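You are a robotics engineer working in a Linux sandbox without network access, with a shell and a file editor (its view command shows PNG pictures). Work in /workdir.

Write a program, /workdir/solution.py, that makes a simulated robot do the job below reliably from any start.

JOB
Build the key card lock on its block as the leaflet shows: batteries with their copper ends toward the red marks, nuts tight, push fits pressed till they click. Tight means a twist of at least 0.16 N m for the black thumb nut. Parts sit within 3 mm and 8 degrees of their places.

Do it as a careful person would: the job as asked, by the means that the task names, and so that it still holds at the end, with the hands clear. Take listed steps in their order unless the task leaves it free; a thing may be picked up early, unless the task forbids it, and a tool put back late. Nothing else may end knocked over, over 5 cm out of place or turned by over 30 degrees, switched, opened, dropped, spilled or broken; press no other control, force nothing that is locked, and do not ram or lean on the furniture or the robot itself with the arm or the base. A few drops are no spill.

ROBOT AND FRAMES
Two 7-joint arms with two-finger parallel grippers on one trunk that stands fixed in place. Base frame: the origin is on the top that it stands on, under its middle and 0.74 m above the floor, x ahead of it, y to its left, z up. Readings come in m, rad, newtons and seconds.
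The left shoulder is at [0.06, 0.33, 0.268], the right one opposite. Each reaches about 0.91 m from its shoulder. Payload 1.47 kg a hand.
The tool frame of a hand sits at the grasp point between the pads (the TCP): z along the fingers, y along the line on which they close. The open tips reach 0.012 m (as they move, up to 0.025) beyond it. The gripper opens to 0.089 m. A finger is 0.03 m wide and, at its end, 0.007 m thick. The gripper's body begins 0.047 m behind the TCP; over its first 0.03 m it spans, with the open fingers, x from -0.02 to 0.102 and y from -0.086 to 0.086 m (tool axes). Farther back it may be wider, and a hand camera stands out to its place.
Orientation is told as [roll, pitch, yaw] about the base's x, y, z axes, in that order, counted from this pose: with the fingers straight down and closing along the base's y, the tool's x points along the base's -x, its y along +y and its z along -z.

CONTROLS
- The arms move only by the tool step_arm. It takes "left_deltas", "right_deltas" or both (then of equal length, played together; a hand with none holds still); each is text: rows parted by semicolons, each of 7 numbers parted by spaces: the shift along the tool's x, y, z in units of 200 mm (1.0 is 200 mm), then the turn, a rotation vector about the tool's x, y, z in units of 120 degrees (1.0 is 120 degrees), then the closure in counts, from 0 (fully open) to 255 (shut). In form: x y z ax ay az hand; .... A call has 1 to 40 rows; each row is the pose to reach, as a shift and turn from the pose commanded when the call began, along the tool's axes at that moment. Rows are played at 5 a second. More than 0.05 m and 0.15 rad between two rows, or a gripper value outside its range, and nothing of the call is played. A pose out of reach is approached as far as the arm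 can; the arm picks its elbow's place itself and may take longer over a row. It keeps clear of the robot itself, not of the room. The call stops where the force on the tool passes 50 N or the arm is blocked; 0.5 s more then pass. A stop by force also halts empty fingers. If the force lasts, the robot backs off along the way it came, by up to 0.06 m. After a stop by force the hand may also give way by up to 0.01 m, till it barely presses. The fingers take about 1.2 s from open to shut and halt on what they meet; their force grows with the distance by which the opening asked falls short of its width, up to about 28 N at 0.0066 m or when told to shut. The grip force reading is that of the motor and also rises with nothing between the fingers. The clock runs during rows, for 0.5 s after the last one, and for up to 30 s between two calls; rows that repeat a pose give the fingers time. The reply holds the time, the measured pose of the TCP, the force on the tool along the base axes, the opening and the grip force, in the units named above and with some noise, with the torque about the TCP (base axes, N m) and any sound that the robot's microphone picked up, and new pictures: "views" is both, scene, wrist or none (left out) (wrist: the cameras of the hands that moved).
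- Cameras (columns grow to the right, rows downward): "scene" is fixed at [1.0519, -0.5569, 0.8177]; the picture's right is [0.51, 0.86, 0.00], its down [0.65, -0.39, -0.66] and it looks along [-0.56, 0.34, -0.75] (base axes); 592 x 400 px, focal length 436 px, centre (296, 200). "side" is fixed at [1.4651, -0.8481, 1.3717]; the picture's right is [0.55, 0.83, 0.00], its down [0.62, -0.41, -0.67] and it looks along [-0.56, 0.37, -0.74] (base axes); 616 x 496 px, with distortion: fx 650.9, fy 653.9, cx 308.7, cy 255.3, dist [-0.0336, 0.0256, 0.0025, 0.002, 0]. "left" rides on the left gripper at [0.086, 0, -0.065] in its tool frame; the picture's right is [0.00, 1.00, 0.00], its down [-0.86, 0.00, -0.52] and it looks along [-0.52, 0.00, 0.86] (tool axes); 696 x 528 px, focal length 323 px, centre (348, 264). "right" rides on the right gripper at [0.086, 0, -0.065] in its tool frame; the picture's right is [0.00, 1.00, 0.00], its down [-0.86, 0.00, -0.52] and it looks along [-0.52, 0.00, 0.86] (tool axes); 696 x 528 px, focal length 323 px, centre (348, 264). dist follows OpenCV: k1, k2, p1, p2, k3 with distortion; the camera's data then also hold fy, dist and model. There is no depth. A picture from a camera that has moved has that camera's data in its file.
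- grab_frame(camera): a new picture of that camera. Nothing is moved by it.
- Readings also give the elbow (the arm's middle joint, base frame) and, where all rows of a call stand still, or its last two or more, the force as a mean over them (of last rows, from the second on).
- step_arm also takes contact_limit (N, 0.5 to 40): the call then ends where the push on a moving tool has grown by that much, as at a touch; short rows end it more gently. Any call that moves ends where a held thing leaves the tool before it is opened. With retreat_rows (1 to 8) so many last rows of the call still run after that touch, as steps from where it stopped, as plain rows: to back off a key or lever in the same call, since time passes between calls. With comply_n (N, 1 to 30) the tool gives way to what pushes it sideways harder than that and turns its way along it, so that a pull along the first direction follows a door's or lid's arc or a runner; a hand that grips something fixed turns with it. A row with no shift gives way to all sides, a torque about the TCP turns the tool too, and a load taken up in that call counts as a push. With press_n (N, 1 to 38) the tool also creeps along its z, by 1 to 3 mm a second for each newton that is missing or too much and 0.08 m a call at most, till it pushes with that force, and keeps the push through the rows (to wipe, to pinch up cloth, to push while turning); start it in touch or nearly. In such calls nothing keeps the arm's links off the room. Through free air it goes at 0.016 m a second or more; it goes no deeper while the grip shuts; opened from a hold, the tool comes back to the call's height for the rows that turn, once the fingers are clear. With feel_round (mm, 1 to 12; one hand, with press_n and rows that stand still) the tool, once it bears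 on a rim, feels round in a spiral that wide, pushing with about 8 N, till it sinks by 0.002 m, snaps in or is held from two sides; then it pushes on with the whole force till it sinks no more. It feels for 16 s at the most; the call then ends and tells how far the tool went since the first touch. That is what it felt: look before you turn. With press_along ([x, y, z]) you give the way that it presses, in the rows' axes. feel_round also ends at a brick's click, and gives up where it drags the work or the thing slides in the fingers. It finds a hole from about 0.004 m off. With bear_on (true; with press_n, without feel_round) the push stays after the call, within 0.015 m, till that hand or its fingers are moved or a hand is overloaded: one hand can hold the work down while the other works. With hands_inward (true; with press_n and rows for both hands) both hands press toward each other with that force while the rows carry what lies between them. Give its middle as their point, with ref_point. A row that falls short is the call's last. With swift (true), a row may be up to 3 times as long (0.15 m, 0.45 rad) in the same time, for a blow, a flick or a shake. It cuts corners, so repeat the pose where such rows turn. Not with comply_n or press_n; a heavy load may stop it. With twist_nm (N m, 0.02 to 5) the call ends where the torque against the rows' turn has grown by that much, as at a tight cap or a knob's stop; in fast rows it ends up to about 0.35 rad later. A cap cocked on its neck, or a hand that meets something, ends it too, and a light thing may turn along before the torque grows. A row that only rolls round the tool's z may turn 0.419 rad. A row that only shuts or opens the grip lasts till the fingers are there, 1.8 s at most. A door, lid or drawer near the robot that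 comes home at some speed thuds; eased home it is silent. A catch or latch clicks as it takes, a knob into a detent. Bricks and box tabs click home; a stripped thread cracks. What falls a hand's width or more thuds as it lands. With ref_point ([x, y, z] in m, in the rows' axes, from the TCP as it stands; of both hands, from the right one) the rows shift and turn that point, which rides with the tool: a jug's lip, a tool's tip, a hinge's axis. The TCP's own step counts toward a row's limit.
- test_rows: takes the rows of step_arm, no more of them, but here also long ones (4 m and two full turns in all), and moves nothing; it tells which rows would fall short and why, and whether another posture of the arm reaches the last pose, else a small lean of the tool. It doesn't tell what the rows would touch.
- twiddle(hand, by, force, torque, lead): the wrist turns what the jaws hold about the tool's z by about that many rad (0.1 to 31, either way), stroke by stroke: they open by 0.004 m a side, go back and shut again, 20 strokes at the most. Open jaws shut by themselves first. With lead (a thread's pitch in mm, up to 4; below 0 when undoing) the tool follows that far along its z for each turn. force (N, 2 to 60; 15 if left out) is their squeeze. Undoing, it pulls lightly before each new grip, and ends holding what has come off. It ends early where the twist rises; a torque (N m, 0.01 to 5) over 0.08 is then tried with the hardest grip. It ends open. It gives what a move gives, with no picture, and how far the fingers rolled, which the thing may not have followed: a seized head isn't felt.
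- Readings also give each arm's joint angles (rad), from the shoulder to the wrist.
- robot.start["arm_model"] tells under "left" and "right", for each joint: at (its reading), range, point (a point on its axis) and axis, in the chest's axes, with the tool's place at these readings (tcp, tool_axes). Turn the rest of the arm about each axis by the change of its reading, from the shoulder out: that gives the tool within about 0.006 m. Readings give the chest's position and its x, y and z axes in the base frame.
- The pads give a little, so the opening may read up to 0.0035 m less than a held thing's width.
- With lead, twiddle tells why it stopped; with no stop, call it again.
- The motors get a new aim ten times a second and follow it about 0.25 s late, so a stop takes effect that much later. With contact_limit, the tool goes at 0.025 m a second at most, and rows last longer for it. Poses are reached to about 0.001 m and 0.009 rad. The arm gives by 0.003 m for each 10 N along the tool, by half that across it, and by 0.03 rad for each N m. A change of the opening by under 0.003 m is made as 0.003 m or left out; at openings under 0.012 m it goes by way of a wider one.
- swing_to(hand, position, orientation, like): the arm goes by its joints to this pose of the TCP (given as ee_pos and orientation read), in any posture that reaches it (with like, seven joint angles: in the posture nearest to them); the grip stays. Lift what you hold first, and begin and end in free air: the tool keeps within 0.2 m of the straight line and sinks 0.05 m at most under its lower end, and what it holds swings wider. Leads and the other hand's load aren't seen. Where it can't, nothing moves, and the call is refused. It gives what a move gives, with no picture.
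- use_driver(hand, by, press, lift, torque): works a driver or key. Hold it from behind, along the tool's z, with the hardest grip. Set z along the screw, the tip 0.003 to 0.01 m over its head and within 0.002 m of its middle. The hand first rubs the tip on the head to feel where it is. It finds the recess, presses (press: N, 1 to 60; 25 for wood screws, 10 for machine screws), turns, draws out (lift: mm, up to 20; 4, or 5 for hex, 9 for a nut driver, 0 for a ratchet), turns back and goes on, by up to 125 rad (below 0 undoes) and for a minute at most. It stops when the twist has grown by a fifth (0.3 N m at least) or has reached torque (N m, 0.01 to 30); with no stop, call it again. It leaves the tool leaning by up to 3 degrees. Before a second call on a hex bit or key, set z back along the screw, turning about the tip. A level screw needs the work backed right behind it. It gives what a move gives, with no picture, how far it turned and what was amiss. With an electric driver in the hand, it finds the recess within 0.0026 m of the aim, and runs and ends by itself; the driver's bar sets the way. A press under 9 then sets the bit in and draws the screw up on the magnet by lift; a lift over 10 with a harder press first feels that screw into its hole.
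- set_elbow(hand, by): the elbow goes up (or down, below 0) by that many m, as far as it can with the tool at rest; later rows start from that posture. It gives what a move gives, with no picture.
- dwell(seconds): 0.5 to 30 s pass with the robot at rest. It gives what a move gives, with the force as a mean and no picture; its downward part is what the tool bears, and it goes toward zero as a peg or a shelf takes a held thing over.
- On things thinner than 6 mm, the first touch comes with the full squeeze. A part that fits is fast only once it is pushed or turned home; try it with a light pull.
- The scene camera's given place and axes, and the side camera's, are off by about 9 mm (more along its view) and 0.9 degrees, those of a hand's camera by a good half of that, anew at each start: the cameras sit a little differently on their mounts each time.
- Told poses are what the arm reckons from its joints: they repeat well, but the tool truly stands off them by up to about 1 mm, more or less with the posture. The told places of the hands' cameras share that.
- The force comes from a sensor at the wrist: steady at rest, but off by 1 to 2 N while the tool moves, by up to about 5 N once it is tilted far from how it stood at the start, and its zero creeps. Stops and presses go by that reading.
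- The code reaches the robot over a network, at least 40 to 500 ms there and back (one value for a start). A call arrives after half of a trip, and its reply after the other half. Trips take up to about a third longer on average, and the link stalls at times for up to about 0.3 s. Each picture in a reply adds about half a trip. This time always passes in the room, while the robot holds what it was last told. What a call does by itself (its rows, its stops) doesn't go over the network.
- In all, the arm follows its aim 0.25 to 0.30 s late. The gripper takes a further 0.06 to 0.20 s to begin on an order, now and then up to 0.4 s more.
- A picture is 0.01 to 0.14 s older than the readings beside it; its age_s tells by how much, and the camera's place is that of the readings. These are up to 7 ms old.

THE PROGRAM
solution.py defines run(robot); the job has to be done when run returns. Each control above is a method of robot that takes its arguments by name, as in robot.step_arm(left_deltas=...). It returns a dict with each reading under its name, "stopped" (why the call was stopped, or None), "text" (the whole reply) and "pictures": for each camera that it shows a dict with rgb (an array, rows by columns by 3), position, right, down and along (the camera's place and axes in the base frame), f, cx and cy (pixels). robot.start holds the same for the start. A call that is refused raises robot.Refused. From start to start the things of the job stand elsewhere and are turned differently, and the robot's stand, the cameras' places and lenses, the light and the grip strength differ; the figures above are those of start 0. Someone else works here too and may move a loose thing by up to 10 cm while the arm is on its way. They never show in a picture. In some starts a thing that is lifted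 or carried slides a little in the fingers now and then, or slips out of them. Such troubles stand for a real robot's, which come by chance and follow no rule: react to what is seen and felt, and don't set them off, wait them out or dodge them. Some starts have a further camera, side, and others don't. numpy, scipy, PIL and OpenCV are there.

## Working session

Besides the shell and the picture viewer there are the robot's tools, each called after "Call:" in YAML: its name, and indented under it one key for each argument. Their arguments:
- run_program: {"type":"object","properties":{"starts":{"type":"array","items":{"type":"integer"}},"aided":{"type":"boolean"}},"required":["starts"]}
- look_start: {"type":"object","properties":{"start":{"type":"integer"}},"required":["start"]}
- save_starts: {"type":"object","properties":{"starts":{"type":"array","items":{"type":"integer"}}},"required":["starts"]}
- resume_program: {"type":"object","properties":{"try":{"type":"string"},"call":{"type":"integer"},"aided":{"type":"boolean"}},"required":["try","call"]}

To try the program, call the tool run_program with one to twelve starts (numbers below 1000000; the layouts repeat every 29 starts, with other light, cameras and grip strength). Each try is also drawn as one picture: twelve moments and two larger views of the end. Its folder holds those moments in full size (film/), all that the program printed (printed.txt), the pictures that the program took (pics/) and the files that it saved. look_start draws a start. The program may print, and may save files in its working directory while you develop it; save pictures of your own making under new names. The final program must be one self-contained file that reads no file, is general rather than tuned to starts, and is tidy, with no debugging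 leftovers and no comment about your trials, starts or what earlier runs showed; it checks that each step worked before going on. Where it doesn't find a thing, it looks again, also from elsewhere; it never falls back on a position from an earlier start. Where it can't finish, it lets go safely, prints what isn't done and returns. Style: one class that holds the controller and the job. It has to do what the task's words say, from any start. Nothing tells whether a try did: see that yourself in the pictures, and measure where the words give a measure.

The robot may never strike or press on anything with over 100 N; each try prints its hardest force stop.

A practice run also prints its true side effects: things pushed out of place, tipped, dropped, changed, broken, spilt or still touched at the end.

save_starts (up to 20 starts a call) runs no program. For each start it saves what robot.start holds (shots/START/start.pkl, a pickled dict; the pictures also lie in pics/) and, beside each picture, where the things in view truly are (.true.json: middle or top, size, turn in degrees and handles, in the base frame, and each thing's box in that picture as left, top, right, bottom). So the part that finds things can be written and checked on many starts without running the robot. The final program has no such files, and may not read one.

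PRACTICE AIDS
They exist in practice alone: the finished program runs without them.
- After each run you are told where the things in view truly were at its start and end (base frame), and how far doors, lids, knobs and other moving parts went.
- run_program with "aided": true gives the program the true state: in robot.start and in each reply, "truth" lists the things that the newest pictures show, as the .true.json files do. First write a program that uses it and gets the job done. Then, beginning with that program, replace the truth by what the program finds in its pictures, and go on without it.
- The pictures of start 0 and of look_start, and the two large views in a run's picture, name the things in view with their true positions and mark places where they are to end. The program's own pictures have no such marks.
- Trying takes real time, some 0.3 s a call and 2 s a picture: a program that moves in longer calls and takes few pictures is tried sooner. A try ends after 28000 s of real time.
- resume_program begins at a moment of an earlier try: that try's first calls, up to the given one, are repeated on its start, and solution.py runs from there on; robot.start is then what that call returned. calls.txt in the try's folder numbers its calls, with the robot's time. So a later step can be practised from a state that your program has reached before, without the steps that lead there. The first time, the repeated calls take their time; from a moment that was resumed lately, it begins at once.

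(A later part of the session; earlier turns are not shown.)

```bash
cd /workdir && ls && wc -l dev/*.py
```

```text
dev
pics
runs
shots
solution.py
start0
tmp
    88 dev/base0.py
    49 dev/data.py
    12 dev/fitall.py
    60 dev/fitlib.py
    32 dev/fitparts.py
   232 dev/geo.py
    13 dev/mos.py
    40 dev/parts0.py
   213 dev/s1_geo.py
   127 dev/s2_kit.py
   206 dev/s3_vision.py
   161 dev/s3b_find.py
   119 dev/s4_arm.py
   515 dev/s5_job.py
    11 dev/sheet.py
  1341 dev/sol.py
    27 dev/t_plan.py
   170 dev/xdev.py
  3416 total
```

```bash
cd /workdir && cat dev/s5_job.py
```

```text
# ---------------------------------------------------------------- the job

HANDS = ('left', 'right')
PARKED = {'left': pose((0.2, 0.68, 0.38), pointing(-90 * DEG)), 'right': pose((0.2, -0.68, 0.38), pointing(90 * DEG))}
CRUISE = 0.068
SLACK = 0.018
MOST_LEAN = 55 * DEG
UPRIGHT = pose((0, 0, MAT_TOP))
RINGS = [ring * 0.9 * MM * np.array([np.cos(angle), np.sin(angle), 0])
         for ring in range(4) for angle in np.linspace(0, 2 * np.pi, max(1, 6 * ring), endpoint=False) + ring]
ON_BLOCK = (0.005, 0.005, 0.0007, 0.002, 0.002, 0.03)


class LockBuilder:
    def __init__(self, robot):
        self.robot, self.reply, self.arms = robot, robot.start, {}
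        for hand in HANDS:
            self.hand, self.arms[hand] = hand, make_arm(robot.start, hand)
            vars(self.arm).update(aim=self.tool(), readings=1, opening=FULL_OPENING, correction=None)
        self.block, self.parts, self.rests, self.held, self.clicked = None, [], [], None, False

    def run(self):
        steps = [(name, seat) for name, kind in KINDS.items() for seat in kind.seats]
        try:
            self.clear_the_view()
            self.find_block()
            self.survey()
            while steps:
                self.complete(*steps[0])
                steps.pop(0)
        except (RuntimeError, self.robot.Refused) as trouble:
            print(f'Giving up, since {trouble}. Not done:', ', '.join(name for name, _ in steps))
        try:
            self.let_go()
            self.park()
        except (RuntimeError, self.robot.Refused) as trouble:
            print(f'The hand is not parked, since {trouble}.')

    def complete(self, name, seat):
        """Does one step of the leaflet; after a mishap it looks at everything afresh and starts the step over."""
        for attempt in range(1, 7):
            try:
                return self.mount(name, seat)
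            except RuntimeError as trouble:
                print(f'Looking again, since {trouble}.')
                self.let_go()
                self.survey(attempt)
        raise RuntimeError(f'the {name} would not go on')

    # ------------------------------------------------------------ moving

    @property
    def arm(self):
        return self.arms[self.hand]

    def reading(self, name):
        return np.array(self.reply[f'{self.hand}_{name}'])

    def tool(self):
        turn = Rotation.from_euler('xyz', self.reading('orientation')).as_matrix() @ DOWN
        return pose(self.reading('ee_pos'), turn)

    def note(self, reply, aim=None):
        """Takes in a reply, and keeps track of the commanded pose, from which the rows of the next call count."""
        self.reply, arm = reply, self.arm
        self.clicked |= 'snap' in reply['text']
        if aim is None or gap(aim, self.tool())[0] > 1.5 * MM or gap(aim, self.tool())[1] > 0.012:
            arm.aim, arm.readings = self.tool(), int(aim is not None)
        else:
            arm.readings = min(arm.readings + 1, 4)
            arm.aim = between(aim, self.tool(), 1 / arm.readings)
        if self.held:
            self.held.frame = self.tool() @ self.held.in_hand
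            if 'left the tool' in (reply['stopped'] or ''):
                part, self.held = self.held, None
                self.forget(part)
                raise RuntimeError(f'the {part.name} slipped out')

    def play(self, poses, **options):
        """Runs the tool through the poses, one for each row, and tells whether nothing stopped it."""
        counts = round(255 * (1 - self.arm.opening / FULL_OPENING))
        for first in range(0, len(poses), 40):
            steps = [inv(self.arm.aim) @ frame for frame in poses[first:first + 40]]
            rows = [' '.join(f'{value:.6f}' for value in (*step[:3, 3] / 0.2, *rotvec(step) / (120 * DEG)))
                    for step in steps]
            text = '; '.join(f'{row} {counts}' for row in rows)
            reply = self.robot.step_arm(**{self.hand + '_deltas': text}, **options)
            self.note(reply, None if reply['stopped'] or 'press_n' in options else self.arm.aim @ steps[-1])
            if reply['stopped']:
                return False
        return True

    def move(self, target, step=0.03, **options):
        return self.play(line(self.arm.aim, target, step) + [target], **options)

    def set_opening(self, opening):
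        self.arm.opening = float(np.clip(opening, 0, FULL_OPENING))
        self.play([self.arm.aim] * 3)
        return float(self.reading('gripper_width'))

    def press(self, force, **options):
        """Pushes straight down with this force, giving way to the sides."""
        down = (-self.arm.aim[2, :3]).round(4).tolist()
        return self.play([self.arm.aim] * 7, press_n=force, press_along=down, comply_n=1.5, **options)

    def swing(self, target):
        angles = Rotation.from_matrix(target[:3, :3] @ DOWN).as_euler('xyz')
        self.note(self.robot.swing_to(hand=self.hand, position=target[:3, 3].tolist(), orientation=angles.tolist(),
                                      like=posture(self.arm, target).tolist()))

    def load(self):
        """What rides on the tool."""
        held = [(self.held.shape, self.held.in_hand)] if self.held else []
        return [(gripper_shape(round(self.arm.opening / MM)), np.eye(4))] + held

    def route(self, target, height):
        """Poses that lead to above the target by the joints' shortest way, with nothing of the load under a height."""
        points = outline(self.load())

        def lifted(frame):
            return raised(frame, max(0.0, height - apply(frame, points)[:, 2].min()))

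        start, end = lifted(self.arm.aim), lifted(target)
        here, there = posture(self.arm, start), posture(self.arm, end)
        if here is None or there is None:
            return [start] + [lifted(frame) for frame in line(start, end)]
        here[6] += 2 * np.pi * np.round((self.reading('joint angles')[6] - here[6]) / (2 * np.pi))
        count = int(max(np.abs(there - here).max() / 0.11, gap(start, end)[0] / 0.03)) + 1
        return [start] + [lifted(forward(self.arm, here + (there - here) * k / count)[0])
                          for k in range(1, count)] + [end]

    def travel(self, target):
        """Goes up, across just high enough to clear everything, and down to the target."""
        scene, load = self.obstacles(self.held), self.load()
        lowest = min(outline(riding(load, frame))[:, 2].min() for frame in (self.arm.aim, target))
        for height in np.unique(np.maximum(lowest, np.r_[CRUISE + np.arange(5) * 0.014, np.arange(0.15, 0.31, 0.04)])):
            poses = self.route(target, height)
            if all(clearance(scene, riding(load, frame)) > 0.009 for frame in poses[1:-1]):
                break
        poses = [self.arm.aim, *poses, target]
        rows = [frame for a, b in zip(poses, poses[1:]) if sum(gap(a, b)) > 1e-4 for frame in line(a, b)]
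        self.play(rows + [target])
        if abs(self.reading('joint angles')[2]) > 0.7:
            self.note(self.robot.set_elbow(hand=self.hand, by=0.15), self.arm.aim)
        distance, angle = gap(self.tool(), target)
        if distance > 0.005 or angle > 0.03:
            raise RuntimeError('the arm did not arrive')

    def use(self, hand):
        """Changes over to this hand, with the other one out of the way."""
        if hand != self.hand:
            self.park()
            self.hand = hand
        if self.block is not None and self.arm.correction is None:
            self.calibrate_camera()

    def park(self):
        self.travel(PARKED[self.hand])

    def clear_the_view(self):
        for self.hand in HANDS:
            self.move(raised(self.arm.aim, max(0.0, PARKED[self.hand][2, 3] - self.arm.aim[2, 3])))
            self.swing(PARKED[self.hand])

    # ------------------------------------------------------------ planning

    def things(self, *but):
        """What lies on the table, as far as it is known, without these parts."""
        parts = [(part.shape, part.frame) for part in self.parts if not any(part is other for other in but)]
        return [] if self.block is None else [(BLOCK, self.block)] + parts + self.rests

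    def leaflet(self):
        return [] if self.block is None else [(LEAFLET, self.block)]

    def obstacles(self, *but):
        columns = [(COLUMN, pose(arm.points[0] * (1, 1, 0))) for arm in self.arms.values()]
        return self.things(*but) + columns + self.leaflet()

    def effort(self, hand, tool, opening, scene, rise=0.06):
        """How awkward it is for a hand to come down to this pose; infinite if it can't."""
        arm = self.arms[hand]
        joints = posture(arm, tool)
        cost = strain(arm, joints)
        if cost < np.inf:
            cost = max(cost, strain(arm, posture(arm, raised(tool, rise))))
        if cost == np.inf or distances(self.leaflet(), link_points(arm, joints)).min() < 0.05:
            return np.inf
        room = clearance(scene, [(gripper_shape(round(opening / MM)), tool)])
        return np.inf if room < 0.2 * MM else cost + max(0.0, 1 - room / 0.003)

    def change_cost(self, hand):
        return (hand != self.hand) * (1.0 + (self.arms[hand].correction is None))

    def plan(self, part, places, floor, upright=False):
        """The easiest way to take a part to one of these places, or None."""
        options = []
        for grip in part.kind.grips:
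            for axes in grasp_axes(grip):
                for place in places if slant(part.frame[:3, :3] @ axes[:, 2]) < MOST_LEAN else []:
                    turns = [frame[:3, :3] @ axes for frame in (part.frame, place)]
                    leans = np.array([slant(turn[:, 2]) for turn in turns])
                    if leans[1] < (DEG if upright else MOST_LEAN):
                        sight = sum(max(0.0, slant(turn @ (-0.6, 0, 0.8)) - 0.8) for turn in turns)
                        cost = leans @ (0.4 + leans) + 2 * sight + 0.3 * gap(part.frame, place)[1]
                        options.append((cost, grip, axes, place))
        best = None
        at_pick = self.obstacles(part)
        at_place = self.obstacles(*[other for other in self.parts if other.name == part.name])
        for tried, (cost, grip, axes, place) in enumerate(sorted(options, key=lambda option: option[0])):
            if best and (cost >= best.cost or tried > 150):
                break
            grasp, quality = best_hold(grip, axes, [(part.frame, MAT_TOP + 2 * MM), (place, floor)])
            for hand in HANDS if quality > 0.25 else []:
                total = cost + 3 * (1 - quality) + self.change_cost(hand)
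                for frame, slack, scene in ((part.frame, SLACK, at_pick), (place, SLACK / 2, at_place)):
                    if total < (best.cost if best else np.inf):
                        total += self.effort(hand, frame @ grasp, grip.width + slack, scene)
                if total < (best.cost if best else np.inf):
                    best = SimpleNamespace(cost=total, hand=hand, grip=grip, grasp=grasp, place=place)
        return best

    # ------------------------------------------------------------ seeing

    def look(self):
        picture = self.robot.grab_frame(camera=self.hand)['pictures'][self.hand]
        hides = [(gripper_shape(round(float(self.reading('gripper_width')) / MM)), self.tool())]
        return make_view(picture, np.eye(4) if self.arm.correction is None else self.arm.correction, hides)

    def look_at(self, point, distance=0.3, floor=0.12):
        """Takes a picture of this point from above, with the hand that gets there most easily."""
        options = []
        for yaw in np.arange(0, 360, 30) * DEG:
            for lean in np.array([-15, 0, 20, 35]) * DEG:
                turn = pointing(yaw, lean)
                ray = turn @ CAMERA[:3, :3] @ (0, -0.196, 0.981)
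                tool = pose(point - distance * ray - turn @ CAMERA[:3, 3], turn)
                tool = raised(tool, max(0.0, floor - tool[2, 3]))
                for hand in HANDS:
                    cost = self.effort(hand, tool, FULL_OPENING, self.obstacles(), 0) + self.change_cost(hand)
                    options.append((cost + 3 * slant(ray) ** 2 + 0.1 * gap(self.arms[hand].aim, tool)[1], hand, tool))
        cost, hand, tool = min(options, key=lambda option: option[0])
        if cost == np.inf:
            return None
        self.use(hand)
        self.arm.opening = FULL_OPENING
        self.travel(tool)
        return self.look()

    def block_guesses(self):
        """Places to look for the block: where the fixed cameras seem to show it, and then all over the table."""
        for camera in ('scene', 'side'):
            if camera in self.robot.start['pictures']:
                view = make_view(self.robot.grab_frame(camera=camera)['pictures'][camera])
                read_colours([view], [], None)
                for match in search([view], BLOCK, UPRIGHT, (np.eye(4), (0.1, 0.95), (-0.8, 0.8)), [], 4)[:1]:
                    yield match.frame[:3, 3]
        yield from grid((0.4, 0.65), (-0.45, 0.45), 0.25)

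    def find_block(self):
        for point in self.block_guesses():
            self.use(min(HANDS, key=lambda hand: np.linalg.norm(point - self.arms[hand].points[0])))
            view = self.look_at(point, 0.39, 0.33)
            if view is not None:
                read_colours([view], [], None)
                for match in search([view], BLOCK, UPRIGHT, around(point, 0.2), [], 4):
                    if match.share > 0.5 and match.score > 0.9:
                        self.block = match.frame
                        return
        raise RuntimeError('the block is nowhere to be seen')

    def calibrate_camera(self):
        """Looks at the block from four sides and from both ends to learn how the camera really sits on the hand."""
        self.arm.opening, views = FULL_OPENING, []
        others, out = self.things()[1:], self.block[:3, 3] - self.arm.points[0]
        height = max(0.115, outline(self.things())[:, 2].max() + 0.022)
        for end, yaw in zip((1, -1, 1, -1), np.arctan2(out[1], out[0]) + np.array([45, 135, 225, 315]) * DEG):
            tools = [pose(apply(self.block, (end * x, 0, height - MAT_TOP)), pointing(yaw))
                     for x in np.arange(0.12, -0.17, -0.04)]
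            tools = [tool for tool in tools if self.effort(self.hand, tool, FULL_OPENING, self.obstacles(), 0) < 1]
            if tools:
                self.travel(tools[0])
                views.append(self.look())
        block = self.block
        for span, windows in ((0.015, (6, 4, 2.5, 1.5, 1)), (0.002, (2.5, 1.5, 1))):
            fits = [fit([view], BLOCK, seek(view, BLOCK, block, others, span, 3 * span), others, FREE, windows=windows)
                    for view in views]
            matched = [found.matched[0] for found in fits if found.share > 0.35]
            if len(matched) < 3:
                raise RuntimeError(f'the {self.hand} camera could not be calibrated')
            correction, block = calibrate(matched, block)
            for view in views:
                view.camera = view.told @ correction
        self.arm.correction = correction
        self.set_block(block)

    def survey(self, attempt=0):
        """Looks over the whole mat, from other places at each attempt, and finds the parts that lie there."""
        across = (-0.1, -0.04, -0.16)[attempt % 3]
        points = [apply(self.block, (x, across, 0)) for x in np.linspace(-0.3, 0.3, 5 + attempt % 2)]
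        if np.linalg.norm(points[0] - self.arm.aim[:3, 3]) > np.linalg.norm(points[-1] - self.arm.aim[:3, 3]):
            points.reverse()
        views = [view for view in map(self.look_at, points) if view is not None]
        for part in self.loose():
            read_colours(views, self.things(part), self.block)
            near = best_views(views, apply(part.frame, part.shape.points[::20]))
            if judge(near, part.shape, part.frame, self.things(part), 0.002, 0.03).score < 0.8 * part.score:
                self.forget(part)
        for name in EASIEST_SEEN_FIRST:
            self.find_parts(name, views)

    def loose(self, name=None):
        return [part for part in self.parts if part.seat is None and name in (None, part.name)]

    def forget(self, part):
        self.parts = [other for other in self.parts if other is not part]

    def find_parts(self, name, views):
        """Searches the mat for the parts of this kind whose places are not known."""
        kind, shape = KINDS[name], SHAPES[name]
        missing = len(kind.seats) - sum(part.name == name for part in self.parts)
        if not missing:
            return
        on_rests = name in RESTS and sum(rest is RESTS[name] for rest, _ in self.rests) < len(kind.seats)
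        read_colours(views, self.things(), self.block)
        matches = search(views, ON_RESTS[name] if on_rests else shape, UPRIGHT, (self.block, *MAT), self.things(),
                         2 + 3 * missing, kind.yaws)
        for match in matches:
            taken = any(apart(shape, match.frame, part.frame) < shape.radius for part in self.loose(name))
            if missing and match.score > 0.55 and not taken:
                missing -= 1
                self.rests += [(RESTS[name], match.frame)] if on_rests else []
                self.parts.append(SimpleNamespace(name=name, shape=shape, kind=kind, frame=match.frame, seat=None,
                                                  score=match.score))

    def set_block(self, frame):
        for part in self.parts:
            if part.seat is not None:
                part.frame = frame @ inv(self.block) @ part.frame
        self.block = frame

    def measure_block(self, view):
        level = flat(*self.block[:2, 3], MAT_TOP, yaw_of(self.block))
        found = fit([view], BLOCK, level, self.things()[1:], ON_BLOCK)
        if found.share > 0.35:
            self.set_block(found.frame)
        return found.share > 0.35

    def measure_loose(self, part):
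        """Takes a close look at a part, which may have been moved or turned, and tells whether it lay as thought."""
        view, others, before = self.look(), self.things(part), part.frame
        read_colours([view], others, self.block)
        best = judge([view], part.shape, before, others, 0.004, 6 * DEG)
        for match in search([view], part.shape, before, around(apply(before, part.shape.centre), 0.03), others, 3,
                            part.kind.yaws)[:1]:
            best = match if match.score > best.score + 0.1 else best
        if best.share < 0.4 or best.score < 0.7:
            self.forget(part)
            raise RuntimeError(f'the {part.name} is not where it was')
        part.frame = best.frame
        return apart(part.shape, part.frame, before) < 0.006 and (part.name == 'nut' or gap(part.frame, before)[1] < 0.2)

    def measure_held(self, view):
        part = self.held
        found = fit([view], part.shape, part.frame, self.things(part), (0.001, 0, 0, 0, 0.01, 0.01 * (part.name == 'cover')),
                    self.tool() @ pose(apply(part.in_hand, part.grip.centre)), windows=(2.5, 1.5, 1))
        if found.share > 0.5 and gap(found.frame, part.frame)[0] < 1.5 * MM:
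            part.frame, part.in_hand = found.frame, inv(self.tool()) @ found.frame

    def measure_seated(self, part):
        view = self.look()
        self.measure_block(view)
        found = fit([view], part.shape, part.frame, self.things(part), (0.002, 0.002, 0, 0, 0, 0.05))
        if found.share > 0.5:
            part.frame = found.frame

    # ------------------------------------------------------------ handling

    def hover(self, part, plan):
        """Brings the open fingers to just above a part."""
        self.use(plan.hand)
        self.arm.opening = plan.grip.width + SLACK
        tool = part.frame @ plan.grasp
        lowest = outline(riding(self.load(), tool))[:, 2].min()
        self.travel(raised(pose(0.03 * way_up(tool)) @ tool, max(0.0, CRUISE - 0.03 - lowest)))

    def take(self, part, plan):
        tool = part.frame @ plan.grasp
        self.move(pose(0.025 * way_up(tool)) @ tool)
        if not self.move(tool, contact_limit=6):
            raise RuntimeError(f'the fingers met something beside the {part.name}')
        if abs(self.set_opening(plan.grip.width - 0.012) - plan.grip.width) > 2.5 * MM:
            raise RuntimeError(f'the fingers missed the {part.name}')
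        part.grip, part.in_hand = plan.grip, squeezed(plan.grip, inv(self.tool()) @ part.frame)
        part.home, self.held = self.tool() @ part.in_hand, part
        self.move(raised(self.arm.aim, 0.022), 0.008)

    def release(self, slack=SLACK / 2):
        self.held = None
        self.set_opening(float(self.reading('gripper_width')) + slack)
        self.move(pose(0.025 * way_up(self.arm.aim)) @ self.arm.aim, 0.01)

    def let_go(self):
        """Frees the hand; what it still holds goes back to where it was taken."""
        if self.held:
            tool = self.held.home @ inv(self.held.in_hand)
            self.travel(raised(tool, 0.025))
            self.move(raised(tool, -0.002), 0.004, contact_limit=3)
        self.release()

    def seat_now(self, part):
        """Where a part belongs: the spindle goes where the follower lies, and the lever where the spindle stands."""
        under = [other for other in self.parts if other.name == {'spindle': 'follower', 'lever': 'spindle'}.get(part.name)]
        seat = self.block @ part.goal
        return under[0].frame @ inv(self.block @ under[0].seat) @ seat if under else seat

    def height(self, part):
        return part.frame[2, 3] - self.seat_now(part)[2, 3]

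    def over(self, part, height, aside=(0, 0, 0)):
        """The tool's pose that puts the held part this high over its seat."""
        return pose(self.block[:3, :3] @ aside) @ raised(self.seat_now(part), height) @ inv(part.in_hand)

    def line_up(self, part):
        """Holds a part just over its seat and measures both. The cover would hide the block, so it stays aside."""
        self.travel(self.over(part, part.kind.entry + 0.012, (0, -0.11 if part.name == 'cover' else 0, 0)))
        view = self.look()
        self.measure_held(view)
        self.measure_block(view)
        self.move(self.over(part, part.kind.entry + 0.012))
        self.move(self.over(part, part.kind.entry + 0.003))

    def insert(self, part):
        """Lowers a part till it touches. While it catches on its seat, it is tried in ever wider rings round that."""
        self.clicked, heights = False, []
        for aside in RINGS:
            if heights:
                clear = self.height(part) + 0.002
                self.play([raised(self.arm.aim, 0.002), *[self.over(part, clear, aside)] * 2])
            self.move(self.over(part, -0.003, aside), 0.002 if part.kind.entry < 0.03 else 0.004, contact_limit=3)
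            heights.append(self.height(part))
            if heights[-1] < part.kind.entered:
                return
        raise RuntimeError(f'the {part.name} keeps catching on its seat')

    def push_home(self):
        """Presses harder and harder till it clicks, and eases off again."""
        for force in (12, 21, 30, 38):
            if not self.clicked:
                self.press(force)
        self.press(1)

    def poke(self, part):
        """Presses a push fit with the closed fingertips."""
        button, scene, options = apply(self.seat_now(part), part.kind.button), self.obstacles(part), []
        for yaw in yaw_of(self.block) + np.arange(0, 360, 180 if part.name == 'battery' else 90) * DEG:
            for lean in np.array([0, 10, 20, 30]) * DEG:
                tool = pose(button, pointing(yaw, lean)) @ pose((0.015 if lean else 0, 0, -tip_reach(0)))
                options.append((self.effort(self.hand, raised(tool, 0.001), 0, scene) + 3 * lean, tool))
        tool = min(options, key=lambda option: option[0])[1]
        self.arm.opening = 0.0
        above = raised(tool, part.kind.entered + 0.006)
        if gap(self.arm.aim, above)[1] < 0.1:
            self.play(line(self.arm.aim, above, 0.008) + [above] * 3)
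        else:
            self.travel(above)
        self.move(raised(tool, -0.002), 0.003, contact_limit=3)
        self.push_home()
        self.move(raised(self.arm.aim, 0.025))

    def screw_down(self, part):
        """Runs a nut down its thread and tells whether it came tight."""
        self.press(4)
        self.held = None
        for _ in range(5):
            self.note(self.robot.twiddle(hand=self.hand, by=31, force=20, torque=0.25, lead=0.8))
            if self.reply['stopped']:
                break
        return 'torque asked for' in (self.reply['stopped'] or '')

    def fetch(self, name, seat):
        """Picks up the nearest part of a kind with a grip that suits this seat."""
        if not self.loose(name):
            raise RuntimeError(f'the {name} is not to be seen')
        kind, centre = KINDS[name], SHAPES[name].centre
        part = min(self.loose(name), key=lambda part: gap(part.frame, self.block @ seat)[0])
        goals = [seat @ pose(centre, turn) @ pose(-centre) for turn in kind.alike]
        for _ in range(3):
            plan = self.plan(part, [self.block @ goal for goal in goals], MAT_TOP + seat[2, 3] + kind.floor, name == 'nut')
            if plan is None:
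                raise RuntimeError(f'the {name} cannot be gripped where it lies')
            part.goal = inv(self.block) @ plan.place
            self.hover(part, plan)
            if self.measure_loose(part):
                self.take(part, plan)
                return part
        raise RuntimeError(f'the {name} does not lie still')

    def mount(self, name, seat):
        part = self.fetch(name, seat)
        self.line_up(part)
        self.insert(part)
        fast = part.kind.button is None
        if name == 'nut':
            fast = self.screw_down(part)
        elif not fast and name != 'battery':
            self.push_home()
        self.release(0.005 if name == 'battery' else SLACK / 2)
        if part.kind.button is not None and not self.clicked:
            self.poke(part)
        if not (fast or self.clicked):
            raise RuntimeError(f'the {name} did not come fast')
        part.frame, part.seat = self.seat_now(part), part.goal
        self.arm.opening = 0.06
        self.play([raised(self.arm.aim, 0.015)] * 4)
        self.measure_seated(part)
```

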